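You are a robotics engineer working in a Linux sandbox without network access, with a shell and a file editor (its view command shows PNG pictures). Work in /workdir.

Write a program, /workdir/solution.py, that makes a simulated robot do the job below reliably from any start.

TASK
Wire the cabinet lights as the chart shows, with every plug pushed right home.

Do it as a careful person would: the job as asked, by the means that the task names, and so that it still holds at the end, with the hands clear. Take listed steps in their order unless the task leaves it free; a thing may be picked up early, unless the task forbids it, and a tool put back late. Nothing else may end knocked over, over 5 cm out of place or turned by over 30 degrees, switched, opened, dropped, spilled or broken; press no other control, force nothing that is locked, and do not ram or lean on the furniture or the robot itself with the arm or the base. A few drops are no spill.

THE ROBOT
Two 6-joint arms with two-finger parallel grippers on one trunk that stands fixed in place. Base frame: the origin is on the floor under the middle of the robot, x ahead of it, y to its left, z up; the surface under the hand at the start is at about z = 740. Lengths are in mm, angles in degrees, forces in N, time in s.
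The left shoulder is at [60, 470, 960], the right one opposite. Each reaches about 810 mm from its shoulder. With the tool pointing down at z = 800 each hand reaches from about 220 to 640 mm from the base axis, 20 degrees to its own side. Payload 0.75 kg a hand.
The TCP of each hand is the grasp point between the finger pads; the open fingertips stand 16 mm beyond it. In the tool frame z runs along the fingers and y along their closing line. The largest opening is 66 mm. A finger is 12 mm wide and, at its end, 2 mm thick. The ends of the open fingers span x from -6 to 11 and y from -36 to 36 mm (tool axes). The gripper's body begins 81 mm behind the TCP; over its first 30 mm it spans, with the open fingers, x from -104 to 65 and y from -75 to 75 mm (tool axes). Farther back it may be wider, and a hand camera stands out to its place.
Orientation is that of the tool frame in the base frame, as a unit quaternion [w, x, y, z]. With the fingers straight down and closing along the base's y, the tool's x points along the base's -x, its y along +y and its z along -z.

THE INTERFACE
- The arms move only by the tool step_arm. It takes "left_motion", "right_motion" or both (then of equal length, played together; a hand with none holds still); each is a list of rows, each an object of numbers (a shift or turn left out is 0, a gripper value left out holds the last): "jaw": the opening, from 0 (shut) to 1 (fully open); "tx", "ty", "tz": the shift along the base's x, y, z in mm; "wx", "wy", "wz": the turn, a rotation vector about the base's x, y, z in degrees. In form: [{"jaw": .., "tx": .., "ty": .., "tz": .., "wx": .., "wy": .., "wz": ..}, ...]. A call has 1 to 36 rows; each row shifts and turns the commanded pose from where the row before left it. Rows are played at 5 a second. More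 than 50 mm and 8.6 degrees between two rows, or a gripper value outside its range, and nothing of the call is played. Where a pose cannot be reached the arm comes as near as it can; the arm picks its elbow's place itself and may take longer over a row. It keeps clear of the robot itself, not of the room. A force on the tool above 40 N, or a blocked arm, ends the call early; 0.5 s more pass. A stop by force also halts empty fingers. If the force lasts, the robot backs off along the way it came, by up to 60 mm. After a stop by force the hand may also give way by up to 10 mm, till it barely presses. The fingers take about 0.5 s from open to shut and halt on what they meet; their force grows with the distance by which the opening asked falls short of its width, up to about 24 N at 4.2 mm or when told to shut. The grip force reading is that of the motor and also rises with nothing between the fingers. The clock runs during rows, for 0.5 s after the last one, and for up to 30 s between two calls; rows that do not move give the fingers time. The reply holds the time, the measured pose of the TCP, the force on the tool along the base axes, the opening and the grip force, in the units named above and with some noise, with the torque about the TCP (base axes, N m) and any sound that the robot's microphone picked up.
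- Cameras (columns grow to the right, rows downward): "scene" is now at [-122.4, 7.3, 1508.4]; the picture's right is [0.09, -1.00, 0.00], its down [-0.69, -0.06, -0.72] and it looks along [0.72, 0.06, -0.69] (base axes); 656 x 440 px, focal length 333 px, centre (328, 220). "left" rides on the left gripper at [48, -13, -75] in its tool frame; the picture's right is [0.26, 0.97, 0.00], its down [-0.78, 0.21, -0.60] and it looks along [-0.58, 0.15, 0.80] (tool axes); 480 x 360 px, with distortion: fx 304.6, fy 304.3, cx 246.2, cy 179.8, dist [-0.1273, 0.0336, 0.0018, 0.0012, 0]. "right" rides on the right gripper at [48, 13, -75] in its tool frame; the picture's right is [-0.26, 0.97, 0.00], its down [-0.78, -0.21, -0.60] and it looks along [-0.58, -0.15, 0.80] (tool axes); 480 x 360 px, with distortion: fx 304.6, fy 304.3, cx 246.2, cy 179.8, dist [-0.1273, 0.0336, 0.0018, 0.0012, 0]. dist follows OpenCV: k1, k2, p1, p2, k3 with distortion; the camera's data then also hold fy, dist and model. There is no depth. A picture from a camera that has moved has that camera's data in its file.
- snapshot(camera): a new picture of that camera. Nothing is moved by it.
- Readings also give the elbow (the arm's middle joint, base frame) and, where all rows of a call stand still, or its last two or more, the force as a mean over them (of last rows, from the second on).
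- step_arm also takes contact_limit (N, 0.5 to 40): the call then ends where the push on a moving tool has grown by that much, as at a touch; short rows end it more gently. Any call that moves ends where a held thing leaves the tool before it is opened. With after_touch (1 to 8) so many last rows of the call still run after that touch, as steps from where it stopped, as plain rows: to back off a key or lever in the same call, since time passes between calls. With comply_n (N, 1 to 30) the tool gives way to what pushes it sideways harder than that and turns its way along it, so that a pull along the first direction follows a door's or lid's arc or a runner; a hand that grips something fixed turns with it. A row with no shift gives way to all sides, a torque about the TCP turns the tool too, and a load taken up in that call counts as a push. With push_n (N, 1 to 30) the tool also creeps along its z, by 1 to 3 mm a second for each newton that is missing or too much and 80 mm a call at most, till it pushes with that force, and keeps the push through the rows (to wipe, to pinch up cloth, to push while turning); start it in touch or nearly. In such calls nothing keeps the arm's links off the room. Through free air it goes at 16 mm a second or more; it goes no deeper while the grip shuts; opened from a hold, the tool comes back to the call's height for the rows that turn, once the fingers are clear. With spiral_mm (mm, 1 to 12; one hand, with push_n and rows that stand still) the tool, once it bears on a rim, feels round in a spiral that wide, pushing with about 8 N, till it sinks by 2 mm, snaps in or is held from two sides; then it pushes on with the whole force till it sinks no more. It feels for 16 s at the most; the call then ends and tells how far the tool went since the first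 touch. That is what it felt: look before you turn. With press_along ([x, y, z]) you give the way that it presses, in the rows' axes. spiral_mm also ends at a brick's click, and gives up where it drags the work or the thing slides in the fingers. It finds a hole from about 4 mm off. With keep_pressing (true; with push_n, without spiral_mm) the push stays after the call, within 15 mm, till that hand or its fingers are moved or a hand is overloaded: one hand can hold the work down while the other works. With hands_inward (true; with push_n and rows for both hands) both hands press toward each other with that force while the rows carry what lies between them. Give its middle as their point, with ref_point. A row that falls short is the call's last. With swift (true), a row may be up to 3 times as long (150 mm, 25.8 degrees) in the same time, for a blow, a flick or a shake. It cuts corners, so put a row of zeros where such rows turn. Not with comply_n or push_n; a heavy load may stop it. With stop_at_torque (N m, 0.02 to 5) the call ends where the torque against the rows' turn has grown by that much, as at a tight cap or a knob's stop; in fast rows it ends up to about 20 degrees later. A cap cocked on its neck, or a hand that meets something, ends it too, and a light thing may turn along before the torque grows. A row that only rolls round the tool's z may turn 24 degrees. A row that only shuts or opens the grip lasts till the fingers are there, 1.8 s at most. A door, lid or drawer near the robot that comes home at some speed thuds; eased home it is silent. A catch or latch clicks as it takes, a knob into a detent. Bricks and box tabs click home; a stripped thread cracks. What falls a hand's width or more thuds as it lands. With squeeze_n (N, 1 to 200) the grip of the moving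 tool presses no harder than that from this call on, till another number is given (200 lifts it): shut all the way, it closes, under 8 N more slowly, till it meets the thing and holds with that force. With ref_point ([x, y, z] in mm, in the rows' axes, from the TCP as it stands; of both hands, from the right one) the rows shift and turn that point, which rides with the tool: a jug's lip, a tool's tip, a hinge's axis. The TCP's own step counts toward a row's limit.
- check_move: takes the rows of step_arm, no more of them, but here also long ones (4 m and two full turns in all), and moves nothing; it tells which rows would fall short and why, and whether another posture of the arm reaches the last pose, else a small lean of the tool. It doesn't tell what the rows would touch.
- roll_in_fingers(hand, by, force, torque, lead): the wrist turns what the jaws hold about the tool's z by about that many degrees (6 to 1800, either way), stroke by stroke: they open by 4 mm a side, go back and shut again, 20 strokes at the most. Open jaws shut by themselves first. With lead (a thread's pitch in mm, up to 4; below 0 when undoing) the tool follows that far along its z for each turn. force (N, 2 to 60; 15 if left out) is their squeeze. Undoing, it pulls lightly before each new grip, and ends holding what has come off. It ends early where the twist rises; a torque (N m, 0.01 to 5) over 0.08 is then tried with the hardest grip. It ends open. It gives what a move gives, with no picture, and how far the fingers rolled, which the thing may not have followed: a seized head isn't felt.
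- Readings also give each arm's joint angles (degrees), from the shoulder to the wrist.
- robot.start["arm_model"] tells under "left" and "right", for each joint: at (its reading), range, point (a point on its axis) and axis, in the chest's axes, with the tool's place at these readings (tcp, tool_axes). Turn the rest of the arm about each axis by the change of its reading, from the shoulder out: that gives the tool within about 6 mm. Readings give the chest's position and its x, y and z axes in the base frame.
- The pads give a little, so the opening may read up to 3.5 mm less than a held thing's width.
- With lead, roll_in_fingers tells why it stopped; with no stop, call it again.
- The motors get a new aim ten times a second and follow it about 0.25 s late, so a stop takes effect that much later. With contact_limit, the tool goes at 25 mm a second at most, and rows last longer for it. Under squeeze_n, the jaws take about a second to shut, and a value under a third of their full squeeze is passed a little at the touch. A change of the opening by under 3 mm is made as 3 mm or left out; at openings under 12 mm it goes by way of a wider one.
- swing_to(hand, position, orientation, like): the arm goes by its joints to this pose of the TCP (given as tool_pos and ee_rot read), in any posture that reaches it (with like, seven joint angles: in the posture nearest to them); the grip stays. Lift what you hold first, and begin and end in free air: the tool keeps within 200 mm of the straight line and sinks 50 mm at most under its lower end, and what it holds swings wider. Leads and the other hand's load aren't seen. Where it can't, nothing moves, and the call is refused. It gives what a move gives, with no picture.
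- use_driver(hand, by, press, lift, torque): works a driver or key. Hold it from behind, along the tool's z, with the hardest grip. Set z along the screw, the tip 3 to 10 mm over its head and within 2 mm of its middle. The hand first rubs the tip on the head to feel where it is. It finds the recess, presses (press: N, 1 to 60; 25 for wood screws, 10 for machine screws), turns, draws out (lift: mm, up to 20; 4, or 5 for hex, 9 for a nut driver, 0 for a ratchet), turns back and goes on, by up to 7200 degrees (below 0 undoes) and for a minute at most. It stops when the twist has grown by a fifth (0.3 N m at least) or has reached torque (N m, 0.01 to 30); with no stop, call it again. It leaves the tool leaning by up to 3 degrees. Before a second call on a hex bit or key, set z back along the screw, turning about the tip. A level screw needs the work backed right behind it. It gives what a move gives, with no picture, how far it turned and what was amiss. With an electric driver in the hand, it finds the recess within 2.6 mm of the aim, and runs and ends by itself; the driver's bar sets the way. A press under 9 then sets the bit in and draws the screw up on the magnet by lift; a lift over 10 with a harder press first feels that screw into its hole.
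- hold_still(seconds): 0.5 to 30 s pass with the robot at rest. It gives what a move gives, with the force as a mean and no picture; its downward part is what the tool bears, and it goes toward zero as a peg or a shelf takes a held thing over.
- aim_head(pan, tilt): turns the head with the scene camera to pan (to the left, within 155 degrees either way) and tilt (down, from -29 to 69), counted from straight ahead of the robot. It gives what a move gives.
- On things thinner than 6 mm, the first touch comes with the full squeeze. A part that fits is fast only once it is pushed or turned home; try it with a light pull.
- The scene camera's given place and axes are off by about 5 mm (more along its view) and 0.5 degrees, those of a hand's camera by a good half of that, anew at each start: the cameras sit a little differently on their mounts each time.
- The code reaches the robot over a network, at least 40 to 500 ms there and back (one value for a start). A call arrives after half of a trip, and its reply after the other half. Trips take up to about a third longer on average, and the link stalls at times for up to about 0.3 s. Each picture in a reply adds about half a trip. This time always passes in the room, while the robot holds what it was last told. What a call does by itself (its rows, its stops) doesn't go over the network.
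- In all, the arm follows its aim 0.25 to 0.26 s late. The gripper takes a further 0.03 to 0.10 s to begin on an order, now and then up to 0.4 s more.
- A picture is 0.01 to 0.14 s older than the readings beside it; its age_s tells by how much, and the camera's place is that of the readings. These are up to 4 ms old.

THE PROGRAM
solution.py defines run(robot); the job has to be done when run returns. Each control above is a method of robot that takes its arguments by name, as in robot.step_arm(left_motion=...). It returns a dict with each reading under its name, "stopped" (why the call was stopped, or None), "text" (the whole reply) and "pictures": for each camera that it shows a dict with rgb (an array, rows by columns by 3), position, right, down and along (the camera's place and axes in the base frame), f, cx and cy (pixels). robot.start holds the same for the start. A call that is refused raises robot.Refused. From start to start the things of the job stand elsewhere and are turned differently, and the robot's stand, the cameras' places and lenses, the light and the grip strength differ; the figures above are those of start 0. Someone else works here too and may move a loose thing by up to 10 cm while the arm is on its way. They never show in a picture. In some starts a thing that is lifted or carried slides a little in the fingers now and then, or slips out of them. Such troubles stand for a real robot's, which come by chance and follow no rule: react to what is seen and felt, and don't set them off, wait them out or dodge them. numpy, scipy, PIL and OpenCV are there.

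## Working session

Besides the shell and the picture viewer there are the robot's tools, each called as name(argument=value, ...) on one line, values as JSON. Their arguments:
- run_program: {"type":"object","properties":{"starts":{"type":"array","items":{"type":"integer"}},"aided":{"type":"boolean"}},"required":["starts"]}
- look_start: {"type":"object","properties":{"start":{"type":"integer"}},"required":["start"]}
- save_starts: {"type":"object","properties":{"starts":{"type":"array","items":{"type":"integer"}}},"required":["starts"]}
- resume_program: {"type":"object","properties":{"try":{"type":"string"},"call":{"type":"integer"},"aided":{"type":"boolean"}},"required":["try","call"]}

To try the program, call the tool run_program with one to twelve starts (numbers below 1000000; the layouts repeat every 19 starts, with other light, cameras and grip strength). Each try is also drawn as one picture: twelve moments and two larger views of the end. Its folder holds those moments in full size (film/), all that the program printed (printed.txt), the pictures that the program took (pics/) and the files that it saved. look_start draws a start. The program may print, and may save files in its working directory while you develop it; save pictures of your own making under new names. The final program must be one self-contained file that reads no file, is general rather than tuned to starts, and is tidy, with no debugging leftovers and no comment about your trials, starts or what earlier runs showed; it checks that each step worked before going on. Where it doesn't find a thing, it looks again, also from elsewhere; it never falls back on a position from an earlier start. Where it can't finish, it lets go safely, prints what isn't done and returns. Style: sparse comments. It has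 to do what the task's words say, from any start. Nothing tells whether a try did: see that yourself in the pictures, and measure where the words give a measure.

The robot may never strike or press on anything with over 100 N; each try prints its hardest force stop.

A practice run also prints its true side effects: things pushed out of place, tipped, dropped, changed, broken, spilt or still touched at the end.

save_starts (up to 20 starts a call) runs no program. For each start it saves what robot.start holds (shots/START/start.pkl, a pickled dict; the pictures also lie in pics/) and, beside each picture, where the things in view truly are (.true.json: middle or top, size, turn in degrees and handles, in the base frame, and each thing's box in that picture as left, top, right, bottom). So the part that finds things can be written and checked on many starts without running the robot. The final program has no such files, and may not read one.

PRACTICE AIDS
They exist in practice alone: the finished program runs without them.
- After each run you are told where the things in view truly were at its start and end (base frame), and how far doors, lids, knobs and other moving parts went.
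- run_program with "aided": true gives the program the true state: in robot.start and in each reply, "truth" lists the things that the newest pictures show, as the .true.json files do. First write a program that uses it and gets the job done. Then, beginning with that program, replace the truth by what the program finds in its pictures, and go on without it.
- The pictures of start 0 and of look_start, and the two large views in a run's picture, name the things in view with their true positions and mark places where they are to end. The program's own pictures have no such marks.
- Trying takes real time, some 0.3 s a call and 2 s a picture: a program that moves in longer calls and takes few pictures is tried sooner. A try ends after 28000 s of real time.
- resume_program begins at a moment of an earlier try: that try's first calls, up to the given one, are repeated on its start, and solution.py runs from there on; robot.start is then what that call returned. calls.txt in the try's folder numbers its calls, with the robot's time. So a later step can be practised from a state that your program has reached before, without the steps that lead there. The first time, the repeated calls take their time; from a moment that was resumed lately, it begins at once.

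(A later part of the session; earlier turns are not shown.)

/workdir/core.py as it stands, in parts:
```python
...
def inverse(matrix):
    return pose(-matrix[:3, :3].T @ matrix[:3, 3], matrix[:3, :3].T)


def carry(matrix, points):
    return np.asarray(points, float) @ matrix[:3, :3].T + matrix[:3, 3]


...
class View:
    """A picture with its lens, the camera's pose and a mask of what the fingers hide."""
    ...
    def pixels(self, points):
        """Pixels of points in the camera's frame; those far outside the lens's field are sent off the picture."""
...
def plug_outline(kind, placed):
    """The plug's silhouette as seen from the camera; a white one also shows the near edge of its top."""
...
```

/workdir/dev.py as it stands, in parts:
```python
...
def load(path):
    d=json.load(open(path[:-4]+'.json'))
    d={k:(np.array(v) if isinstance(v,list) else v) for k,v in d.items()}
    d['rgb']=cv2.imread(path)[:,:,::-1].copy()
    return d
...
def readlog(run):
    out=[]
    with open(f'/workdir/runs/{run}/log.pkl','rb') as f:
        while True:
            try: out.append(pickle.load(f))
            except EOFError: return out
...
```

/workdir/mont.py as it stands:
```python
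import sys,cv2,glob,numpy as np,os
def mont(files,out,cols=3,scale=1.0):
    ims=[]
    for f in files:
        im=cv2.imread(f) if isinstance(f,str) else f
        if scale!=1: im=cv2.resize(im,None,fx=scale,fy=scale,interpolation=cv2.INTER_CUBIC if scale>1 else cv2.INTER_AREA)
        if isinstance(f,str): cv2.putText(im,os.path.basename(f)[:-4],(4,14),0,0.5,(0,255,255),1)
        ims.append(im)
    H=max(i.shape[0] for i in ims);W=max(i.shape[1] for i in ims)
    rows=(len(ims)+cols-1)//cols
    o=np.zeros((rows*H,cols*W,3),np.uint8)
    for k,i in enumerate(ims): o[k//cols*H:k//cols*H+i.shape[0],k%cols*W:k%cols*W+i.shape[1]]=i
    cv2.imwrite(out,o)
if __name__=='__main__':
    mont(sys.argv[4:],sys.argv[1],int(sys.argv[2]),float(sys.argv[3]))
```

```bash
cd /workdir && cat devhook.py build.sh tr.sh vw.py y1.py; ./tr.sh 009_start17 620 700 7 220
```

```text
import pickle,sys,time
np.set_printoptions(precision=1,suppress=True,linewidth=220)
_T=open('trace.txt','w')
_S={'n':0,'t':0,'truth':None,'all':{}}
def _tr(*a): print(f"[{_S['n']} {_S['t']:.0f}]",*a,file=_T,flush=True)
class _Log:
    def __init__(s, r):
        s._r = r; s.start = r.start; s.Refused = r.Refused; s._f = open('log.pkl', 'wb')
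        pickle.dump(('start', {}, r.start), s._f)
    def __getattr__(s, name):
        def call(**k):
            o = getattr(s._r, name)(**k);_S['n']+=1;_S['t']=o.get('time_s',_S['t'])
            pickle.dump((name, k, o), s._f); s._f.flush()
            if name=='snapshot' and o.get('truth'): _S['truth']=o['truth']
            if name=='step_arm':
                x=[l for l in o['text'].split('\n') if not l.startswith(('left','right','chest','head ','time','stops so'))]
                h='left' if 'left_motion' in k else 'right'
                if 'push_n' in k: _tr('   press',h,k['push_n'],o[h+'_tool_pos'],o.get(h+'_mean force'),*x)
                elif x: _tr('   !!',h,*x)
            return o
        return call
def _wrap(cls,name,after):
    f=getattr(cls,name)
    def g(s,*a,**k):
        try: r=f(s,*a,**k)
        except Trouble as e: _tr(name,'TROUBLE',e);raise
        after(s,r,*a,**k);return r
    setattr(cls,name,g)
def _p(P): return f'{P[:3,3]} h{heading(P):.0f} d{dip(P):.0f}'
def _true(kind,P):
    T=_S['truth']
    if not T or 'org' not in _S: return ''
    c=carry(P,(PINS[kind][1]/2-5,0,0));L=[(np.array(t['centre'])-_S['org'],t) for t in T if t['name']==kind+' plug']
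    if not L: return ''
    q,t=min(L,key=lambda q:np.linalg.norm(q[0]-c))
    return f"| err {c-q} true d{90-t['tilt']}"
_V=open('views.pkl','wb')
def _keep(tag,kind,what,view):
    pickle.dump((_S['n'],tag,kind,what,view.camera,np.packbits(view.clear>0.5)),_V);_V.flush()
_fp=find_plugs
def find_plugs(view,kind,level):
    P=_fp(view,kind,level);_tr('plugs',level,*[f'{_p(p.pose)} {p.share:.2f} {len(p.cable)} {[j for j,q in enumerate(P) if q is not p and joins(p,q)]};' for p in P])
    _keep('find',kind,(level,[tuple(p) for p in P]),view);return P
_fit=fit_plug
def fit_plug(view,kind,guess,doubt,reach,hops=0):
    r=_fit(view,kind,guess,doubt,reach,hops)
    who=sys._getframe(1).f_code.co_name
    if who in ('measure','look','__init__'):
        _tr('      fit',offset(guess,r[0]),f'{r[1]:.2f}');_keep(who,kind,(guess,r[0],r[1]),view)
    return r
_me=measure
def measure(view,kind,guess,doubt):
    r=_me(view,kind,guess,doubt);_tr('  measure',_p(r),_true(kind,r));return r
_fx=Arm.fix
def _fix(s,v,wide=False):
    p=s.pose;r=_fx(s,v,wide);_tr('      fix',s.side,'wide'*wide,r,offset(p,s.pose));_keep('fix',s.side,r,v);return r
Arm.fix=_fix
_wrap(Arm,'settle',lambda s,r,g,*a,**k:_tr('      settle',offset(g,s.pose)))
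_wrap(Job,'find',lambda s,r,*a:_tr('FIND',a,_p(r[0].pose),r[1]))
_wrap(Job,'depth_in',lambda s,r,v,so:(_tr('depth',so,r),_keep('depth',so,r,v)))
_wrap(Job,'grasp',lambda s,r,arm,plug,*a:_tr('grasp',arm.side,r,arm.opening,'scale %.3f'%s.grip.scale,s.grip.held[:3,3],_p(s.grip.pose),_true(plug.kind,s.grip.pose)))
_wrap(Grip,'look',lambda s,r,*a:_tr('    look',r,'held',s.held[:3,3],'tip',carry(s.pose,pin_tip(s.kind)),f'h{heading(s.pose):.0f} d{dip(s.pose):.0f}',_true(s.kind,s.pose)))
_wrap(Grip,'touches_face',lambda s,r,*a:_tr('  TOUCH scale %.3f'%s.scale,carry(s.pose,pin_tip(s.kind))))
for _n in ('carry_over','hold_panel','enter','push_home','bring_nearer','let_go','follow_panel','secure','inspect','overlook'):
    _wrap(Job,_n,lambda s,r,*a,_n=_n,**k:_n=='overlook' or _tr(_n,'done'))
_wrap(Job,'connect',lambda s,r,*a:None)
_run=run
def run(robot):
    t=robot.start.get('truth');t0=time.time()
    if t:
        b=[x for x in t if x['name']=='light panel'][0]['centre'];_S['org']=np.array([b[0]-63,b[1]+10,758.])
    _run(_Log(robot))
    _tr('END real',round(time.time()-t0),'cpu',round(time.process_time()))
#!/bin/bash
cd /workdir; cat src/[a-e]_*.py > core.py; cat core.py "$@" > solution.py
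#!/bin/bash
# tr.sh run from to [level]
awk -v a=$2 -v b=$3 '{n=substr($1,2)+0} n>=a && n<=b' /workdir/runs/$1/trace.txt | grep -v "^\[[0-9 ]*\] \{${4:-7}\}" | cut -c1-${5:-210}
import pickle,numpy as np,cv2
from core import *
np.set_printoptions(precision=2,suppress=True,linewidth=200)
def views(run):
    out=[]
    with open(f'/workdir/runs/{run}/views.pkl','rb') as f:
        while True:
            try: n,kind,what,d=pickle.load(f)
            except EOFError: return out
            v=View.__new__(View);v.__dict__.update(d);out.append((n,kind,what,v))
def ready(v):
    v.rgb=v.rgb.astype(np.float32);v.clear=v.clear.astype(np.float32);return v
def overlay(v,kind,P,box=None,s=4,label=''):
    T=inverse(v.camera)@P
    U=v.pixels(carry(T,plug_outline(kind,T).point))
    if box is None:
        c=(U.min(0)+U.max(0))/2;box=(int(np.clip(c[0]-45,0,390)),int(np.clip(c[1]-95,0,170)),90,190)
    x0,y0,w,h=box
    im=cv2.resize(v.rgb[y0:y0+h,x0:x0+w,::-1].astype(np.uint8),None,fx=s,fy=s,interpolation=cv2.INTER_CUBIC)
    for u in U: cv2.circle(im,tuple((((u-[x0,y0])*s+.5*(s-1))*16).astype(int)),16,(0,0,255),-1,cv2.LINE_AA,4)
    cv2.putText(im,label,(4,14),0,0.5,(0,255,255),1)
    return im
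import pickle,cv2,numpy as np,sys
from dev import readlog
from mont import mont
L=readlog(sys.argv[1]);ims=[]
x0,x1,y0,y1,s=map(int,sys.argv[2].split(','))
for n in map(int,sys.argv[3:]):
    name,k,o=L[n]
    im=list(o['pictures'].values())[0]['rgb'][:,:,::-1][y0:y1,x0:x1]
    im=cv2.resize(im,None,fx=s,fy=s,interpolation=cv2.INTER_CUBIC);cv2.putText(im,str(n),(4,14),0,0.5,(0,255,255),1);ims.append(im)
mont(ims,'v/a.png',3 if (x1-x0)*s<=520 else 2)
[620 888]     look True held [ 6.1  0.6 10. ] tip [  -2.  -313.3   10.1] h-1 d0 | err [-2.  -0.9  2.2] true d0
[622 889]     look True held [6.1 0.7 9.9] tip [  -2.1 -310.3   11.9] h-0 d-0 | err [-2.1 -1.2  1.9] true d0
[624 891]     look True held [ 5.8  0.5 10.9] tip [  -0.7 -308.9   14.7] h0 d-4 | err [-1.7 -1.1  1.1] true d0
[626 893]     look True held [ 5.8  0.4 10.9] tip [   1.2 -309.5   16. ] h-0 d-1 | err [-1.8 -1.4  1.7] true d3
[628 894]     look True held [ 5.8  0.5 10.9] tip [   4.3 -309.3   15.9] h-0 d-0 | err [-2.7 -1.1  1.8] true d3
[628 894] enter done
[629 898]    press right 15 [379.6, -146.4, 785.7] [-19.17, -9.62, 6.05]
[630 902]    press right 20 [384.3, -145.6, 784.9] [-25.74, -9.49, 5.15] heard: snap
[631 902]     look True held [ 6.3  0.6 11.3] tip [  11.3 -309.1   13.7] h1 d2 | err [-2.7 -1.5  0.6] true d2
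[632 906]    press right 24 [385.0, -145.5, 784.7] [-31.53, -10.22, 5.35]
[633 906]     look True held [ 6.4  0.6 11.5] tip [  12.1 -309.3   13. ] h1 d3 | err [-1.9 -1.8  0.2] true d2
[633 906] push_home done
[638 918] plugs 0.0 [ 162.4 -253.9    6.5] h38 d-0 0.94 50 [];
[638 918] FIND ('white', ['splitter C'], 'lamp C') [ 162.4 -253.9    6.5] h38 d-0 splitter C
[640 924]   measure [ 163.2 -254.3    6.5] h38 d-0 | err [ 0.8 -2.1  0.5] true d0
[642 926]   measure [ 162.6 -254.8    6.5] h38 d-0 | err [ 0.2 -2.5  0.5] true d0
[644 930]    press right 3 [554.1, -90.1, 773.8] [-7.21, -5.37, 5.25]
[646 932] grasp right 12 11.8 scale 1.016 [ 0.6  0.1 11.2] [ 164.2 -254.3    5.4] h38 d-0 | err [ 1.7 -1.1 -1.5] true d0
[647 936]    !! right stopped in row 19 (right hand): the force on the tool passed its limit at 40 N (the readings are from after the stop); the commanded pose is now the measured one
[647 936] carry_over TROUBLE the right hand was stopped on its way
[647 936] connect TROUBLE the right hand was stopped on its way
[649 940] let_go done
[651 942] plugs 0.0 [ -11.5 -210.6    6.5] h0 d0 0.97 27 []; [ -11.7 -312.9    6.5] h1 d-0 1.00 3 [];
[651 942] plugs 24.6 [  56.6 -198.2   31.1] h45 d-0 0.94 22 [];
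[651 942] FIND ('white', ['splitter C'], 'lamp C') [  56.6 -198.2   31.1] h45 d-0 splitter C
[653 952]   measure [  56.4 -198.3   31.1] h45 d-0 | err [ 0.8 -1.9 -0.9] true d0
[657 956]   measure [  56.2 -198.5   31.1] h45 d-0 | err [ 0.7 -2.1 -0.9] true d0
[660 961]    press right 3 [447.0, -33.3, 800.3] [1.37, 1.09, 7.83]
[662 963] grasp right 4 11.8 scale 0.990 [-0.3 -0.  10.3] [  54.4 -196.    31. ] h45 d0 | err [ 1.8 -1.5 -2. ] true d0
[663 966]    !! right stopped in row 12 (right hand): the arm was blocked; the commanded pose is now the measured one
[663 966] carry_over TROUBLE the right hand was stopped on its way
[663 966] connect TROUBLE the right hand was stopped on its way
[665 970] let_go done
[667 972] plugs 0.0 [ -13.5 -209.7    6.5] h1 d-0 1.00 79 []; [ -13.7 -312.3    6.5] h1 d-0 0.99 3 [];
[667 972] plugs 24.6 [  78.  -203.2   31.3] h29 d27 0.94 79 [];
[667 972] FIND ('white', ['splitter C'], 'lamp C') [  78.  -203.2   31.3] h29 d27 splitter C
[669 981]   measure [  78.2 -203.2   29.8] h29 d27 | err [ 50.8 -22.4  -0.1] true d27
[674 987]   measure [  78.5 -203.    29.4] h29 d27 | err [ 51.1 -22.2  -0.5] true d27
[678 991] grasp right 28 11.8 scale 1.000 [-2.5 -0.  11.6] [  80.3 -203.2   30.4] h29 d22 | err [ 50.9 -22.3  -0.3] true d23
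[679 995]    !! right stopped in row 12 (right hand): the arm was blocked; the commanded pose is now the measured one
[679 995] carry_over TROUBLE the right hand was stopped on its way
[679 995] connect TROUBLE the right hand was stopped on its way
[681 998] let_go done
[683 1001] plugs 0.0 [ -11.7 -210.7    6.5] h0 d-0 0.97 24 []; [ -12.1 -313.     6.5] h1 d-0 1.00 3 [];
[683 1001] plugs 24.6 [  60.6 -198.3   31.1] h29 d-0 0.88 41 [];
[683 1001] FIND ('white', ['splitter C'], 'lamp C') [  60.6 -198.3   31.1] h29 d-0 splitter C
[685 1010]   measure [  60.5 -198.3   31.1] h29 d-0 | err [ 51.2 -23.3  -1.9] true d0
[689 1015]   measure [  60.4 -198.4   31.1] h29 d-0 | err [ 51.2 -23.4  -1.9] true d0
[691 1019]    press right 3 [404.0, -12.9, 800.3] [1.19, 2.4, 7.52]
[693 1020] grasp right 4 11.8 scale 1.004 [ 0.5 -0.1 10.3] [  61.4 -198.4   31. ] h28 d0 | err [ 52.2 -24.4  -2. ] true d0
[695 1024]     look False held [ 1.1 -0.2 10.6] tip [  -4.4 -142.    54.5] h0 d-0 | err [ 50.6 -25.1  -1.6] true d0
```

```bash
cd /workdir && python y1.py 009_start17 0,480,0,360,1 586 590 594 638 651 667 2>&1 | tail -3; ./tr.sh 009_start17 575 612 5 200
```

```text
    im=list(o['pictures'].values())[0]['rgb'][:,:,::-1][y0:y1,x0:x1]
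       ~~~~~~~~~~~~~~~~~~~~~~~~~~~~^^^
IndexError: list index out of range
[576 824]    press right 7 [371.9, -46.4, 780.5] [-8.95, -6.7, -2.53]
[577 824] enter done
[578 828]    press right 15 [379.6, -45.7, 780.6] [-21.16, -14.61, 0.5] heard: snap
[579 828] push_home done
[584 839] plugs 0.0 [ 211.5 -340.     6.5] h1 d-0 0.85 31 []; [ 211.7 -260.2    6.5] h0 d-0 0.83 44 [];
[584 839] FIND ('white', ['splitter C', 'lamp C'], None) [ 211.5 -340.     6.5] h1 d-0 lamp C
[586 845]   measure [ 212.9 -340.5    6.5] h0 d-0 | err [ 0.9 -1.5  0.5] true d0
[591 850]   measure [ 213.7 -340.9    6.5] h0 d-0 | err [ 1.7 -1.8  0.5] true d0
[596 857]    press right 3 [605.6, -174.6, 777.3] [-0.86, -0.2, 1.42]
[598 859] grasp right 14 11.8 scale 0.976 [ 5.9  0.5 10. ] [ 211.7 -339.9    8.6] h-0 d0 | err [-0.3 -1.   1.6] true d0
[603 868] carry_over done
[607 878]    press left 20 [494.9, 58.5, 776.1] [4.96, 0.02, 14.71]
[607 878] hold_panel done
```

```bash
cd /workdir && python y1.py 009_start17 0,480,0,360,1 584 586 638 640 651 667 2>&1 | tail -3
```

```text
(no output)
```

View /workdir/v/a.png

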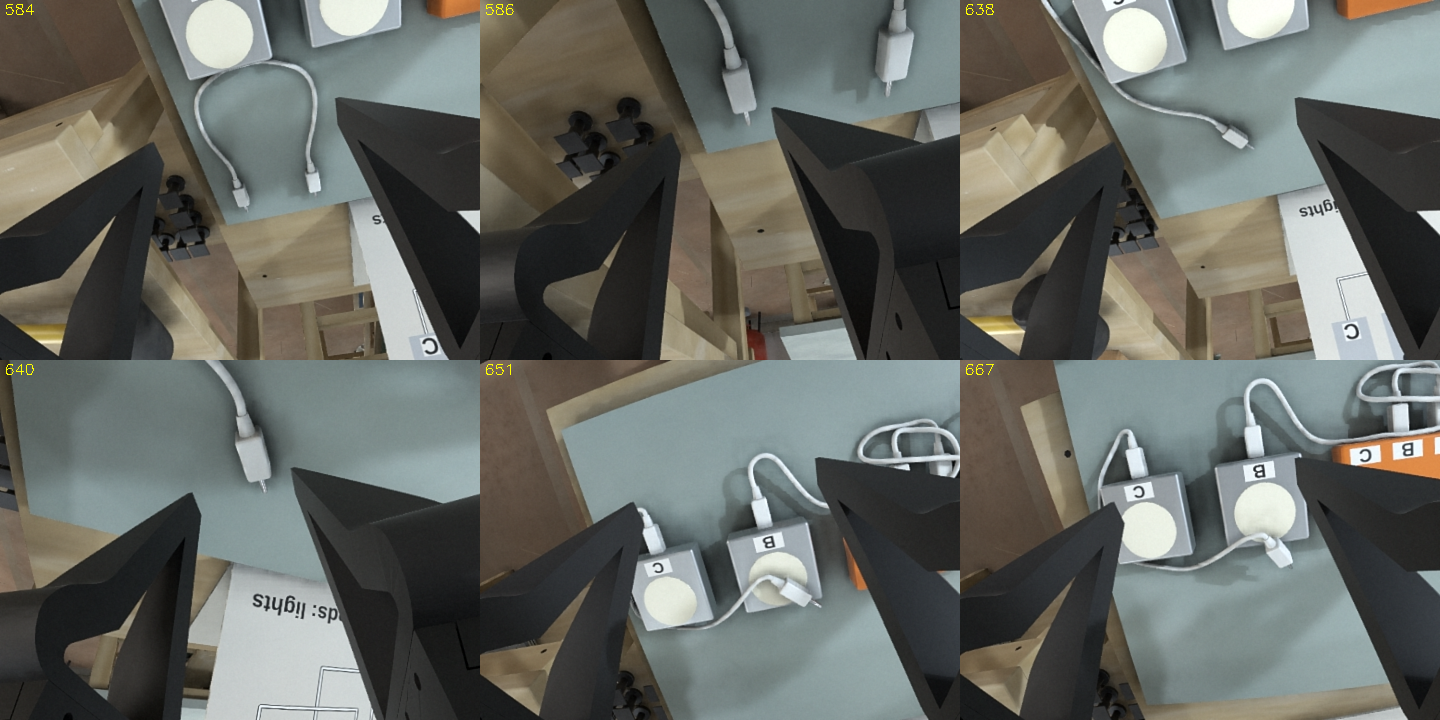

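```bash
cd /workdir && ./tr.sh 009_start3 0 62 5 230
```

```text
[9 18] plugs 0.0 [210.7 240.    6.5] h0 d-0 0.92 79 [1]; [210.9 319.7   6.5] h-0 d-0 0.90 79 [0];
[9 18] FIND ('black', ['driver OUT', 'switch IN'], None) [210.7 240.    6.5] h0 d-0 switch IN
[11 24]   measure [212.1 239.8   6.5] h0 d-0 | err [ 0.1 -0.2  0.5] true d0
[14 27]   measure [212.4 240.    6.5] h-0 d-0 | err [ 0.4 -0.   0.5] true d0
[16 29]    press left 3 [503.5, 211.9, 773.9] [-0.17, -0.12, 6.72]
[18 31] grasp left 4 11.7 scale 1.011 [ 0.5  0.2 10.2] [213.3 238.9   5.5] h-0 d0 | err [ 1.3 -0.1 -1.5] true d0
[23 39] carry_over done
[27 46]    press right 20 [228.6, -62.5, 770.4] [-1.55, -5.92, 7.24]
[27 46] hold_panel done
[29 47]    !! left stopped in row 1 (right hand): the arm was blocked (hand on something outside); the commanded pose is now the measured one
[29 47] enter TROUBLE the left hand was stopped on its way
[29 47] connect TROUBLE the left hand was stopped on its way
[30 47]    !! left stopped in row 1 (right hand): the arm was blocked (hand on something outside); the commanded pose is now the measured one
[30 47] let_go TROUBLE the left hand was stopped on its way
[31 48]    !! left stopped in row 1 (right hand): the arm was blocked (hand on something outside); the commanded pose is now the measured one
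[32 48]    !! left stopped in row 1 (right hand): the arm was blocked (hand on something outside); the commanded pose is now the measured one
[32 48] let_go TROUBLE the left hand was stopped on its way
[35 52] let_go done
[38 59] plugs 0.0 [109.8 268.7   9.3] h2 d19 0.96 11 []; [209.3 174.7   6.5] h0 d-0 0.93 79 [2]; [209.2  95.7   6.5] h-0 d-0 0.92 79 [3, 4]; [-46.3 174.7   6.5] h-17 d-0 0.74 52 []; [-16.5 158.1   4.9] h-20 d-1 0.64 61 [];
[38 59] FIND ('black', ['driver OUT', 'switch IN'], None) [-46.3 174.7   6.5] h-17 d-0 driver OUT
[40 64]   measure [-46.1 174.9   6.5] h-17 d-0 | err [ 0.5 -0.   0.5] true d0
[45 68]   measure [-46.2 175.    6.5] h-17 d-0 | err [0.4 0.1 0.5] true d0
[48 72]    press left 3 [245.6, 149.0, 773.5] [-2.11, 3.02, 5.15]
[50 74] grasp left 4 12.0 scale 1.011 [-1.4  0.2 10.3] [-45.5 173.7   5.2] h-17 d0 | err [ 1.1  0.7 -1.8] true d0
[54 79] carry_over done
[58 86]    press right 20 [230.4, 11.5, 769.0] [-1.42, -5.86, 5.68]
[58 86] hold_panel done
[60 87]    !! left stopped in row 1 (right hand): the arm was blocked (hand on something outside); the commanded pose is now the measured one
[60 87] enter TROUBLE the left hand was stopped on its way
[60 87] connect TROUBLE the left hand was stopped on its way
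[61 87]    !! left stopped in row 1 (right hand): the arm was blocked (hand on something outside); the commanded pose is now the measured one
[61 87] let_go TROUBLE the left hand was stopped on its way
[62 88]    !! left stopped in row 1 (right hand): the arm was blocked (hand on something outside); the commanded pose is now the measured one
```

```bash
cd /workdir && for s in 0 9 24 33; do echo == $s; grep -E "FIND|TROUBLE|!!|push_home done|bring_nearer|inspect|secure|END" runs/009_start$s/trace.txt | grep -v "connect TROUBLE" | sed -e "s/FIND ('\(black\|white\)', \[.*\], \(None\|'[a-zA-Z ]*'\))/F \2/" -e 's/; the commanded pose.*//' -e 's/(the readings.*//' -e 's/push_home done/HOME/' -e 's/the //g' -e 's/  */ /g' | cut -c1-90 | head -48 | paste -sd'|' ; done
```

```text
== 0
[9 18] F None [208.4 240.1 6.5] h-1 d0 switch IN|[72 91] HOME|[79 109] F 'switch IN' [143.1 299.8 6.5] h40 d0 driver OUT|[87 123] grasp TROUBLE no plug shows between fingers|[91 129] F 'switch IN' [145. 300.8 6.5] h39 d0 driver OUT|[100 142] grasp TROUBLE no plug shows between fingers|[104 148] F 'switch IN' [149.2 298.2 6.5] h38 d0 driver OUT|[145 208] push_home TROUBLE plug does not go home|[151 220] F None [209.3 173.8 6.5] h0 d0 switch OUT|[188 270] look TROUBLE plug lies askew in fingers|[188 270] push_home TROUBLE plug lies askew in fingers|[194 281] F 'switch OUT' [160.2 86.7 9.7] h-23 d13 splitter IN|[232 327] HOME|[237 336] F None [209.4 29.2 6.5] h1 d0 lamp A|[310 417] push_home TROUBLE plug does not go home|[318 437] F 'lamp A' [167. -47.5 6.5] h-39 d0 splitter A|[370 496] HOME|[375 507] F None [ 209.3 -194.9 6.5] h1 d0 lamp B|[425 563] HOME|[430 572] F 'lamp B' [ 168.3 -113.5 6.5] h41 d-0 splitter B|[463 614] HOME|[468 624] F None [ 211.2 -339.5 6.5] h-0 d0 lamp C|[508 674] HOME|[513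 684] F 'lamp C' [ 166.8 -252.8 6.5] h37 d0 splitter C|[525 703] look TROUBLE plug lies askew in fingers|[525 703] carry_over TROUBLE plug lies askew in fingers|[526 706] !! right stopped in row 7 (right hand): force on tool passed its limit at 46 N |[526 706] let_go TROUBLE right hand was stopped on its way|[530 716] F 'lamp C' [ 0.8 -212.9 31.1] h59 d0 splitter C|[548 743] look TROUBLE plug lies askew in fingers|[548 743] carry_over TROUBLE plug lies askew in fingers|[549 746] !! right stopped in row 7 (right hand): force on tool passed its limit at 52 N |[549 746] let_go TROUBLE right hand was stopped on its way|[553 750] F 'lamp C' [ 13. -197.5 31.1] h-133 d-0 splitter C|[574 793] grasp TROUBLE no plug shows between fingers|[583 816] overlook TROUBLE boxes are not to be seen|[583 816] find TROUBLE boxes are not to be seen|[589 827] overlook TROUBLE boxes are not to be seen|[589 827] find TROUBLE boxes are not to be seen|[595 838] overlook TROUBLE boxes are not to be seen|[595 838] find TROUBLE boxes are not to be seen|[601 849] overlook TROUBLE boxes are not to be seen|[601 849] find TROUBLE boxes are not to be seen|[607 860] overlook TROUBLE boxes are not to be seen|[607 860] find TROUBLE boxes are not to be seen|[613 872] overlook TROUBLE boxes are not to be seen|[613 872] find TROUBLE boxes are not to be seen|[619 882] overlook TROUBLE boxes are not to be seen
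== 9
[9 19] F None [210.9 240.1 9. ] h-0 d-0 switch IN|[46 70] HOME|[51 81] F 'switch IN' [114.4 267.2 6.5] h7 d-0 driver OUT|[86 128] HOME|[91 139] F None [211.6 174.6 6.5] h0 d-0 switch OUT|[126 189] HOME|[131 199] F 'switch OUT' [153.2 107.4 10.5] h-33 d4 splitter IN|[141 218] !! left stopped in row 19 (left hand): arm was blocked|[141 218] carry_over TROUBLE left hand was stopped on its way|[145 223] F 'switch OUT' [43.6 51.7 31.1] h-47 d-0 splitter IN|[179 268] HOME|[184 277] F None [210.3 29.8 6.5] h0 d-0 lamp A|[197 297] bring_nearer done|[199 300] F None [167.6 43.5 6.5] h-15 d-0 lamp A|[214 322] carry_over TROUBLE socket is not to be seen|[222 334] F None [-64. 35.1 6.5] h-40 d0 lamp A|[258 392] look TROUBLE plug lies askew in fingers|[258 392] enter TROUBLE plug lies askew in fingers|[268 409] F None [-56.6 47.4 6.5] h-25 d0 lamp A|[357 511] push_home TROUBLE plug does not go home|[363 521] F 'lamp A' [115.8 -4.3 6.5] h-60 d-0 splitter A|[443 606] push_home TROUBLE plug does not go home|[449 614] F None [ 210.3 -194.8 6.5] h-1 d0 lamp B|[485 662] HOME|[490 672] F 'lamp B' [ 162.2 -134.7 6.5] h26 d-0 splitter B|[524 717] HOME|[529 728] F None [ 210.7 -339.6 6.5] h-0 d-0 lamp C|[572 783] HOME|[577 793] F 'lamp C' [ 163.2 -257.6 6.5] h35 d-0 splitter C|[589 813] look TROUBLE plug lies askew in fingers|[589 813] carry_over TROUBLE plug lies askew in fingers|[595 824] !! right stopped in row 3 (right hand): held thing left tool|[595 824] let_go TROUBLE right hand was stopped on its way|[597 826] F 'lamp C' [ 53. -200.6 31.1] h31 d0 splitter C|[605 842] grasp TROUBLE no plug shows between fingers|[609 849] F 'lamp C' [ 52.5 -199.6 31.1] h32 d0 splitter C|[625 877] !! right stopped in row 9 (right hand): force on tool passed its limit at 40 N |[625 877] carry_over TROUBLE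 right hand was stopped on its way|[629 882] F 'lamp C' [ 38.1 -212.3 26.8] h38 d-2 splitter C|[643 906] !! right stopped in row 8 (right hand): force on tool passed its limit at 40 N |[643 906] carry_over TROUBLE right hand was stopped on its way|[647 911] F 'lamp C' [ 26.1 -206.3 31.1] h43 d0 splitter C|[657 933] !! right stopped in row 9 (right hand): force on tool passed its limit at 40 N |[657 933] carry_over TROUBLE right hand was stopped on its way|[661 938] F 'lamp C' [ 19.8 -203.6 31.1] h45 d0 splitter C|[674 968] follow_panel TROUBLE light panel is not to be seen|[674 968] overlook TROUBLE light panel is not to be seen|[676 974] F 'lamp C' [ 19.9 -203.6 31.1] h45 d0 splitter C
== 24
[9 20] F None [210.3 240. 7.6] h-1 d2 switch IN|[57 103] HOME|[62 114] F 'switch IN' [121.4 262.9 6.5] h3 d-0 driver OUT|[71 131] grasp TROUBLE fingers do not hold plug|[75 137] F 'switch IN' [118.2 260.1 13.7] h9 d17 driver OUT|[83 152] grasp TROUBLE fingers do not hold plug|[91 172] F 'switch IN' [118.6 260.3 12.4] h-4 d17 driver OUT|[101 191] grasp TROUBLE fingers do not hold plug|[109 210] F 'switch IN' [119.1 260.7 11.9] h-6 d17 driver OUT|[120 228] grasp TROUBLE fingers do not hold plug|[124 234] F 'switch IN' [117.7 261.1 15.2] h4 d17 driver OUT|[134 250] grasp TROUBLE fingers do not hold plug|[138 256] F 'switch IN' [119.5 261.4 12.6] h2 d16 driver OUT|[180 319] HOME|[185 331] F None [211.2 174.7 6.5] h0 d-0 switch OUT|[223 393] HOME|[228 404] F 'switch OUT' [147.5 81.8 9.3] h-31 d2 splitter IN|[274 470] HOME|[279 480] F None [210.7 -50. 6.5] h-0 d0 splitter A|[353 582] HOME|[358 592] F 'splitter A' [169.4 31.7 6.5] h39 d0 lamp A|[396 658] look TROUBLE plug lies askew in fingers|[396 658] push_home TROUBLE plug lies askew in fingers|[402 671] F None [ 210.7 -114.9 6.5] h1 d-0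 splitter B|[442 737] HOME|[447 748] F 'splitter B' [ 152.1 -174.8 6.5] h-17 d-0 lamp B|[522 863] HOME|[527 875] F None [ 210.8 -259.7 6.5] h1 d-0 lamp C|[567 935] HOME|[572 947] F 'lamp C' [ 165.4 -355. 6.5] h-32 d-0 splitter C|[586 972] look TROUBLE plug lies askew in fingers|[586 972] carry_over TROUBLE plug lies askew in fingers|[594 986] F 'lamp C' [ -47.2 -153.3 12. ] h-159 d6 splitter C|[599 1006] grasp TROUBLE plug is out of reach|[603 1015] !! right stopped in row 12 (right hand): force on tool passed its limit at 46 N|[603 1015] overlook TROUBLE right hand was stopped on its way|[603 1015] find TROUBLE right hand was stopped on its way|[612 1050] F 'lamp C' [ -13.7 -289.4 31.1] h2 d-0 splitter C|[622 1074] grasp TROUBLE fingers do not hold plug|[625 1077] F 'lamp C' [ 8.4 -288.8 31.2] h87 d30 splitter C|[630 1092] grasp TROUBLE plug is not where it was|[634 1100] F 'lamp C' [ 53. -223.8 33.2] h34 d8 splitter C|[636 1109] grasp TROUBLE plug is not where it was|[650 1164] F 'lamp C' [ 49.1 -23.9 22.6] h84 d28 splitter C|[657 1181] grasp TROUBLE plug is not where it was|[698 1352] find TROUBLE no loose white plug is to be seen|[701 1363] F 'lamp C' [ -47.5 -154.1 6.5] h-159 d-0 splitter C|[703 1373] grasp TROUBLE plug is out of reach
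== 33
[9 19] F None [210.4 239.9 6.5] h0 d-0 switch IN|[55 87] HOME|[60 98] F 'switch IN' [ 97.9 267.9 6.5] h1 d-0 driver OUT|[101 157] HOME|[106 169] F None [211.3 174.6 6.5] h0 d-0 switch OUT|[141 226] HOME|[146 238] F 'switch OUT' [139.1 77.2 6.5] h-39 d0 splitter IN|[198 303] look TROUBLE plug lies askew in fingers|[198 303] push_home TROUBLE plug lies askew in fingers|[204 314] F None [210.6 29.5 6.5] h0 d-0 lamp A|[248 381] HOME|[253 392] F 'lamp A' [55.1 71.9 33.2] h-25 d-5 splitter A|[255 401] grasp TROUBLE plug is not where it was|[261 415] F 'lamp A' [54. 52.2 33.9] h-20 d62 splitter A|[263 423] grasp TROUBLE plug is out of reach|[269 436] F 'lamp A' [164. -57.1 6.5] h-43 d0 splitter A|[311 496] HOME|[316 507] F None [ 209.7 -115.4 6.5] h-0 d-0 splitter B|[324 525] grasp TROUBLE plug is out of reach|[328 531] F None [294.8 31.7 -11.5] h-81 d0 splitter B|[330 546] grasp TROUBLE plug is not where it was|[340 582] F None [ 53. 355.8 -9.6] h62 d24 splitter B|[342 595] grasp TROUBLE plug is not where it was|[348 608] F None [ 43.1 237. 30.5] h-82 d16 splitter B|[350 616] grasp TROUBLE plug is not where it was|[356 630] F None [ 42.5 320.4 31.4] h81 d18 splitter B|[364 648] grasp TROUBLE fingers do not hold plug|[393 742] F None [ 7.3 41.3 31.1] h-102 d0 splitter B|[395 753] grasp TROUBLE plug is not where it was|[426 877] F None [ 56.3 -187.1 31.1] h91 d-0 lamp B|[428 888] grasp TROUBLE plug is not where it was|[432 896] F None [ 209.1 -195.3 6.5] h0 d-0 lamp B|[445 921] bring_nearer done|[447 924] F None [ 177.1 -213.1 6.5] h10 d-0 lamp B|[484 977] HOME|[489 987] F 'lamp B' [ 8.9 -324.6 31.5] h-92 d10 splitter B|[500 1013] grasp TROUBLE fingers do not hold plug|[511 1051] F 'lamp B' [ 171.6 -112.2 6.5] h39 d-0 splitter B|[530 1083] bring_nearer done|[532 1086] F 'lamp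 B' [ 102.3 -134.8 6.5] h69 d-0 splitter B|[547 1113] !! right stopped in row 3 (right hand): force on tool passed its limit at 40 N |[547 1113] settle TROUBLE right hand was stopped on its way|[547 1113] carry_over TROUBLE right hand was stopped on its way|[555 1130] inspect done|[576 1166] look TROUBLE plug lies askew in fingers|[576 1166] push_home TROUBLE plug lies askew in fingers|[576 1166] secure TROUBLE plug lies askew in fingers|[587 1183] secure done
```

```bash
cd /workdir && python - <<'E'
from dev import readlog
import numpy as np
np.set_printoptions(precision=1,suppress=True,linewidth=200)
L=readlog('009_start3')
for n in range(26,34):
    name,k,o=L[n]
    if name!='step_arm': continue
    print(n,{a:(len(b) if 'motion' in a else b) for a,b in k.items()},o['right_tool_pos'],o['right_ft_force'],o['right_joint angles'],o['left_tool_pos'],o['stopped'])
print(L[29][2]['text'])
# all holder presses
for r in ('009_start0','009_start3','009_start9','009_start17','009_start24','009_start33'):
    L=readlog(r);print(r)
    c=0
    for n,(name,k,o) in enumerate(L):
        if k.get('keep_pressing'):
            h='left' if 'left_motion' in k else 'right'
            if h=='right' and c<4: print('  ',n,h,o[h+'_tool_pos'],o.get(h+'_mean force'),o[h+'_joint angles']);c+=1
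E
```

```text
26 {'right_motion': 6} [229.9, -66.6, 777.5] [-3.9, -6.5, 3.7] [61.8, 26.9, 0.0, 115.9, 34.6, 21.0, 29.1] [240.0, 146.9, 780.7] None
27 {'right_motion': 12, 'push_n': 20, 'press_along': [-0.2873369442393463, 0.0025075515237774205, -0.9578262852211513], 'comply_n': 2, 'keep_pressing': True} [228.6, -62.5, 770.4] [-1.4, -6.9, 11.9] [62.3, 28.1, 0.0, 115.9, 37.9, 19.1, 26.1] [240.1, 147.0, 780.8] None
29 {'left_motion': 2} [229.1, -60.2, 770.5] [0.0, -9.2, 17.0] [62.4, 28.3, 0.0, 115.9, 39.4, 18.4, 24.8] [240.2, 146.9, 780.9] stopped in row 1 (right hand): the arm was blocked (hand on something outside); the commanded pose is now the measured one
30 {'left_motion': 4} [229.1, -59.9, 770.5] [-1.9, -9.0, 19.0] [62.4, 28.3, 0.0, 115.9, 39.6, 18.3, 24.5] [240.2, 146.9, 780.9] stopped in row 1 (right hand): the arm was blocked (hand on something outside); the commanded pose is now the measured one
31 {'left_motion': 3} [229.1, -59.2, 770.3] [-0.6, -7.6, 18.1] [62.5, 28.4, 0.0, 115.9, 40.1, 18.1, 24.0] [240.2, 146.9, 780.9] stopped in row 1 (right hand): the arm was blocked (hand on something outside); the commanded pose is now the measured one
32 {'left_motion': 3} [229.1, -59.1, 770.3] [-2.4, -9.9, 20.4] [62.5, 28.4, 0.0, 115.9, 40.3, 18.1, 24.0] [240.2, 146.9, 780.9] stopped in row 1 (right hand): the arm was blocked (hand on something outside); the commanded pose is now the measured one
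33 {'left_motion': 3} [229.3, -57.8, 770.4] [-1.8, -10.1, 22.9] [62.5, 28.4, 0.0, 115.9, 41.2, 17.7, 23.0] [240.1, 146.9, 780.9] None
time_s: 46.6
left_tool_pos: [240.2, 146.9, 780.9]
left_ee_rot: [0.044, -0.001, 0.999, 0.018]
left_ft_force: [-0.3, -1.1, 0.3]
left_moment: [0.1, 0.07, 0.03]
left_opening: 11.7
left_grasp_force: 33.6
left_joint angles: [63.8, 23.9, 0.0, 116.2, -8.4, 39.8, 70.2]
left_elbow: [138.0, 312.0, 1209.8]
right_tool_pos: [229.1, -60.2, 770.5]
right_ee_rot: [-0.003, -0.016, 0.978, 0.21]
right_ft_force: [0.0, -9.2, 17.0]
right_still pressing with: 20
right_moment: [-0.12, 0.27, 0.15]
right_opening: 0.0
right_grasp_force: 25.2
right_joint angles: [62.4, 28.3, 0.0, 115.9, 39.4, 18.4, 24.8]
right_elbow: [150.0, -298.1, 1196.0]
left joints allow a turn about the tool's z of: [240.0, -100.0]
chest position: [-0.2, -0.1, 960.0]
chest axes: [[1.0, 0.0, 0.0001], [0.0, 1.0, 0.0001], [-0.0001, -0.0001, 1.0]]
head pan, tilt: [1.0, 47.5]
stops so far: 1
stopped in row 1 (right hand): the arm was blocked (hand on something outside); the commanded pose is now the measured one
009_start0
   29 right [280.8, 46.4, 776.3] [1.9, -5.06, 17.58] [62.9, 41.4, 0.0, 89.2, 27.9, 24.9, 43.7]
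   124 right [277.9, 128.5, 776.6] [1.94, -2.55, 14.01] [66.9, 53.8, 0.0, 63.9, 17.6, 35.4, 58.7]
   169 right [279.5, 15.7, 776.1] [2.12, -4.78, 17.09] [61.3, 37.5, 0.0, 97.2, 33.4, 21.8, 37.0]
   213 right [281.4, -147.4, 774.6] [1.92, -3.67, 17.41] [46.4, 22.6, 0.0, 129.7, 78.2, 18.5, -22.8]
009_start3
   27 right [228.6, -62.5, 770.4] [-1.55, -5.92, 7.24] [62.3, 28.1, 0.0, 115.9, 37.9, 19.1, 26.1]
   58 right [230.4, 11.5, 769.0] [-1.42, -5.86, 5.68] [66.5, 36.6, 0.0, 98.6, 24.4, 25.5, 44.3]
   83 right [228.3, -58.6, 770.4] [-1.01, -3.9, 6.32] [62.4, 28.5, 0.0, 115.6, 39.9, 18.8, 24.3]
   114 right [230.0, -64.0, 770.3] [-1.89, -5.94, 7.37] [61.9, 28.0, 0.0, 116.3, 39.8, 18.8, 24.1]
009_start9
   30 right [326.0, -0.4, 770.5] [2.16, -2.17, 16.27] [55.8, 40.3, 0.0, 91.4, 27.3, 28.6, 34.4]
   70 right [324.8, 79.7, 770.2] [2.22, -0.74, 14.1] [60.9, 50.9, 0.0, 70.0, 17.9, 36.0, 49.3]
   107 right [325.0, -34.6, 770.8] [2.28, -2.12, 16.18] [53.6, 36.3, 0.0, 99.6, 31.5, 25.4, 27.7]
   164 right [326.1, -199.4, 771.6] [2.79, -2.34, 19.54] [35.2, 23.1, 0.0, 127.1, 56.5, 24.0, -15.4]
009_start17
   29 right [329.4, 84.3, 769.3] [2.74, -1.16, 14.28] [60.3, 53.2, 0.0, 65.1, 18.0, 40.7, 46.7]
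   74 right [330.3, 102.1, 768.7] [1.95, -1.15, 12.91] [61.1, 56.4, 0.0, 58.7, 17.1, 43.0, 49.0]
   131 right [331.8, 77.2, 769.2] [2.59, -1.03, 14.21] [59.6, 52.0, 0.0, 67.7, 19.7, 39.0, 45.1]
   182 right [328.5, -54.9, 771.4] [2.26, -2.86, 17.12] [50.8, 34.8, 0.0, 102.7, 37.2, 26.5, 17.9]
009_start24
   30 right [227.1, -3.7, 771.3] [-1.6, -7.24, 8.25] [66.7, 33.7, 0.0, 104.7, 27.3, 20.1, 43.6]
   155 right [226.5, 74.8, 770.9] [-1.54, -7.01, 7.4] [70.5, 43.7, 0.0, 84.2, 15.2, 28.6, 60.6]
   206 right [224.6, -43.6, 771.3] [-1.42, -5.83, 8.41] [64.7, 29.3, 0.0, 113.6, 34.9, 17.2, 34.5]
   248 right [227.6, -199.7, 771.3] [-1.89, -4.2, 6.29] [48.7, 15.9, 0.0, 142.8, 84.0, 15.4, -31.0]
009_start33
   31 right [326.4, 116.6, 776.6] [3.24, -0.52, 14.38] [61.6, 56.5, 0.0, 58.0, 20.0, 40.8, 50.2]
   77 right [325.6, 105.3, 776.7] [2.23, -2.12, 14.37] [61.0, 54.6, 0.0, 61.8, 21.3, 39.9, 48.6]
   126 right [324.3, 82.4, 776.6] [2.2, -1.79, 14.19] [60.0, 50.3, 0.0, 70.9, 24.2, 35.4, 44.2]
   164 right [321.7, -82.1, 776.1] [1.9, -3.97, 18.51] [48.4, 31.0, 0.0, 110.4, 48.6, 24.4, 7.6]
```

```bash
cd /workdir && cat > vw.py <<'E'
import pickle,numpy as np,cv2
from core import *
from dev import readlog
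from mont import mont
np.set_printoptions(precision=2,suppress=True,linewidth=200)
def views(run):
    L=readlog(run);out=[]
    with open(f'/workdir/runs/{run}/views.pkl','rb') as f:
        while True:
            try: n,tag,kind,what,cam,bits=pickle.load(f)
            except EOFError: return out
            m=n
            while m>0 and L[m][0]!='snapshot': m-=1
            out.append((n,tag,kind,what,Lazy(L[m][2],cam,bits)))
class Lazy:
    def __init__(s,o,cam,bits): s.o,s.cam,s.bits=o,cam,bits
    def __call__(s):
        v=View(list(s.o['pictures'].values())[0]);v.camera=s.cam.copy()
        v.clear=np.unpackbits(s.bits)[:v.clear.size].reshape(v.clear.shape).astype(np.float32);return v
def overlay(v,kind,P,box=None,s=3,label=''):
    T=inverse(v.camera)@P
    U=v.pixels(carry(T,plug_outline(kind,T).point))
    if box is None:
        c=(U.min(0)+U.max(0))/2;box=(int(np.clip(c[0]-60,0,360)),int(np.clip(c[1]-85,0,190)),120,170)
    x0,y0,w,h=box
    im=cv2.resize(v.rgb[y0:y0+h,x0:x0+w,::-1].astype(np.uint8),None,fx=s,fy=s,interpolation=cv2.INTER_CUBIC)
    for u in U: cv2.circle(im,tuple((((u-[x0,y0])*s+.5*(s-1))*16).astype(int)),14,(0,0,255),-1,cv2.LINE_AA,4)
    cv2.putText(im,label,(4,14),0,0.5,(0,255,255),1)
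    return im
if __name__=='__main__':
    import sys
    ims=[]
    for spec in sys.argv[1:]:
        run,calls=spec.split(':');V=views(run)
        for c in map(int,calls.split(',')):
            W=[w for w in V if w[0]==c and w[1] in ('measure','look','__init__')]
            n,tag,kind,(g,P,sh),v=max(W,key=lambda w:w[3][2])
            ims.append(overlay(v(),kind,P,label=f'{run[9:]}:{c} {tag} {sh:.2f}'))
    mont(ims,'v/a.png',4)
E
./tr.sh 009_start0 79 88 9 200; ./tr.sh 009_start0 136 146 9 200;  ./tr.sh 009_start0 180 189 9 200; ./tr.sh 009_start24 62 84 5 200;  python vw.py 009_start0:84,87,100,145,186,188 009_start24:64,67 2>&1 | tail -2
```

```text
[79 109]       fix left  True [ 2.7  1.6 -0.1  0.3  1.1 -0.2]
[79 109] plugs 0.0 [207.3  96.2   6.5] h-0 d0 0.99 11 []; [143.1 299.8   6.5] h40 d0 0.89 70 []; [207.7 174.7   6.5] h0 d0 0.88 32 []; [-13.  170.8   6.5] h-4 d0 0.55 8 [];
[79 109] FIND ('black', ['driver OUT'], 'switch IN') [143.1 299.8   6.5] h40 d0 driver OUT
[81 117]       fix left  False [0. 0. 0. 0. 0. 0.]
[81 117]       fit [  5.9   9.2 -14.2   0.   -0.   -0. ] 0.72
[81 117]       fit [  5.    8.  -10.1   9.8  -2.2  -0.6] 0.81
[81 117]   measure [149.1 309.   -7.7] h40 d0 | err [  3.8   6.4 -13.7] true d0
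[82 118]       settle [-1.   0.1 -1.  -0.3  0.1 -0. ]
[83 118]       fix left  False [0. 0. 0. 0. 0. 0.]
[83 118]       fit [-1.  -2.1  8.4  0.  -0.  -0.4] 0.58
[83 118]       fit [  0.1   0.4   1.3 -14.7  -9.1   1. ] 0.60
[83 118]   measure [145.8 304.2   6.5] h39 d0 | err [0.5 1.5 0.5] true d0
[84 120]       settle [ 0.6 -1.2 -0.3  0.4 -0.3 -0.6]
[85 122]    press left 3 [483.3, 368.7, 775.7] [-1.63, 0.77, 5.41]
[87 123]       fit [ 2.   1.5 -1.7 -0.   0.  -0.3] 0.32
[87 123] grasp TROUBLE no plug shows between the fingers
[87 123] connect TROUBLE no plug shows between the fingers
[136 190]    press left 7 [302.1, 319.5, 777.8] [-9.0, 2.91, 0.25]
[137 190]       fit [-0. -0. -0.  0. -0.  0.] 0.86
[137 190]       fix left  True [-0.1  0.  -0.1 -0.  -0.   0. ]
[137 190]     look True held [-1.7 -0.1  7.8] tip [  8.  250.5   9.5] h0 d1 | err [ 0.  -0.6 -0.2] true d-5
[137 190] enter done
[138 194]    press left 15 [304.1, 319.3, 777.7] [-20.9, 3.88, 5.8]
[139 197]    press left 20 [304.6, 319.3, 777.7] [-27.31, 4.15, 6.13]
[140 201]    press left 24 [305.0, 319.5, 777.6] [-32.12, 4.05, 6.51]
[141 201]       fit [-0.1  0.   0.1  0.  -0.1  0.1] 0.70
[141 201]       fit [-0.2  0.1 -0.1 -0.  -4.2 -0.1] 0.88
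[141 201]       fix left  True [-0.6 -0.1  0.1  0.  -0.1  0. ]
[141 201]     look True held [-1.5 -0.   7.9] tip [  9.7 250.4  10.5] h-0 d-1 | err [-0.3 -0.4 -0.9] true d-4
[142 205]    press left 26 [305.6, 319.4, 777.6] [-34.84, 3.93, 6.74]
[143 205]       fit [-0.1  0.   0.  -0.  -0.   0. ] 0.86
[143 205]       fix left  True [-0.5 -0.1  0.3  0.   0.  -0. ]
[143 205]     look True held [-1.5 -0.   7.9] tip [  9.7 250.3  10.3] h-0 d0 | err [-0.3 -0.5 -0.7] true d-4
[144 208]    press left 27 [305.8, 319.4, 777.5] [-36.36, 4.61, 7.58]
[145 208]       fit [-0.  0.  0. -0. -0.  0.] 0.87
[145 208]       fix left  True [-0.2  0.   0.1  0.   0.  -0. ]
[145 208]     look True held [-1.4 -0.   7.9] tip [  9.7 250.4  10.3] h-0 d0 | err [-0.3 -0.5 -0.6] true d-4
[145 208] push_home TROUBLE the plug does not go home
[145 208] connect TROUBLE the plug does not go home
[180 257]       fit [-0.1 -0.1  0.3 -0.  -0.1 -0. ] 0.67
[180 257]       fit [-0.2 -0.1  0.4  0.   0.8  0.1] 0.75
[180 257]       fix left  True [-0.1  0.2 -0.   0.  -0.   0. ]
[180 257]     look True held [-0.6  0.1 10.1] tip [  1.  137.3  13.2] h-0 d-0 | err [-0.  -0.6 -0.9] true d0
[182 258]       fit [-0.1  0.  -0.  -0.  -0.   0. ] 0.61
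[182 258]       fit [-0.1  0.   0.   0.  -0.4 -0. ] 0.67
[182 258]       fix left  True [ 0.1 -0.1  0.1  0.  -0.  -0. ]
[182 258]     look True held [-0.5  0.1 10.2] tip [  3.5 138.2  12.4] h0 d-0 | err [ 0.5 -0.9 -0.7] true d0
[184 260]       fit [-0.  0. -0.  0. -0.  0.] 0.53
[184 260]       fit [ 0.1  0.  -0.1 -0.  -0.6 -0. ] 0.57
[184 260]       fix left  True [-0.1 -0.1  0.1  0.  -0.  -0. ]
[184 260]     look True held [-0.5  0.1 10.2] tip [  5.3 138.1  11.9] h-0 d0 | err [ 0.3 -0.7 -1. ] true d0
[184 260] enter done
[185 263]    press left 15 [313.9, 206.2, 781.3] [-15.99, 6.4, 5.46]
[186 267]    press left 20 [318.9, 206.0, 781.2] [-24.81, 7.45, 5.66]
[187 270]    press left 24 [325.5, 206.4, 781.3] [-29.15, 7.62, 6.23] heard: snap
[188 270]       fit [-0.2 -0.2 -0.1  0.  -0.   0. ] 0.12
[188 270]       fit [-0.5 -0.   0.5 -0.1 -5.5 -0.1] 0.24
[188 270] look TROUBLE the plug lies askew in the fingers
[188 270] push_home TROUBLE the plug lies askew in the fingers
[188 270] connect TROUBLE the plug lies askew in the fingers
[62 114] plugs 0.0 [210.9 174.7   6.5] h0 d0 0.89 59 []; [121.4 262.9   6.5] h3 d-0 0.71 32 []; [ 78.8 270.5   6.5] h99 d0 0.55 79 [1];
[62 114] FIND ('black', ['driver OUT'], 'switch IN') [121.4 262.9   6.5] h3 d-0 driver OUT
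[64 120]   measure [118.2 260.1  15.5] h10 d17 | err [-4.4 -1.2  1.6] true d16
[66 123]   measure [118.7 259.7  15.9] h10 d17 | err [-3.9 -1.5  2. ] true d16
[71 131] grasp TROUBLE the fingers do not hold the plug
[71 131] connect TROUBLE the fingers do not hold the plug
[73 135] let_go done
[75 137] plugs 0.0 [118.2 260.1  13.7] h9 d17 0.91 21 [];
[75 137] FIND ('black', ['driver OUT'], 'switch IN') [118.2 260.1  13.7] h9 d17 driver OUT
[77 142]   measure [118.7 259.1  16.8] h9 d17 | err [-3.9 -1.4  2.8] true d16
[80 146]   measure [118.7 259.4  16.2] h9 d17 | err [-3.9 -1.1  2.3] true d16
[83 152] grasp TROUBLE the fingers do not hold the plug
[83 152] connect TROUBLE the fingers do not hold the plug
                          ~~~^^^^^^^^^^^^^^^^^^^^^^^^
ValueError: max() iterable argument is empty
```

```bash
cd /workdir && python vw.py 009_start0:81,83,87,100,145,188 009_start24:64,66 2>&1 | tail -2; python - <<'E'
from dev import readlog
L=readlog('009_start24')
for n in (71,83,101,120,134): print(n,L[n][2]['left_opening'],L[n][2]['left_tool_pos'])
E
```

```text
71 16.6 [414.6, 282.1, 785.1]
83 16.6 [414.6, 282.0, 781.7]
101 16.2 [412.6, 282.7, 783.2]
120 15.8 [412.3, 282.4, 783.6]
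134 15.8 [414.0, 283.4, 784.6]
```

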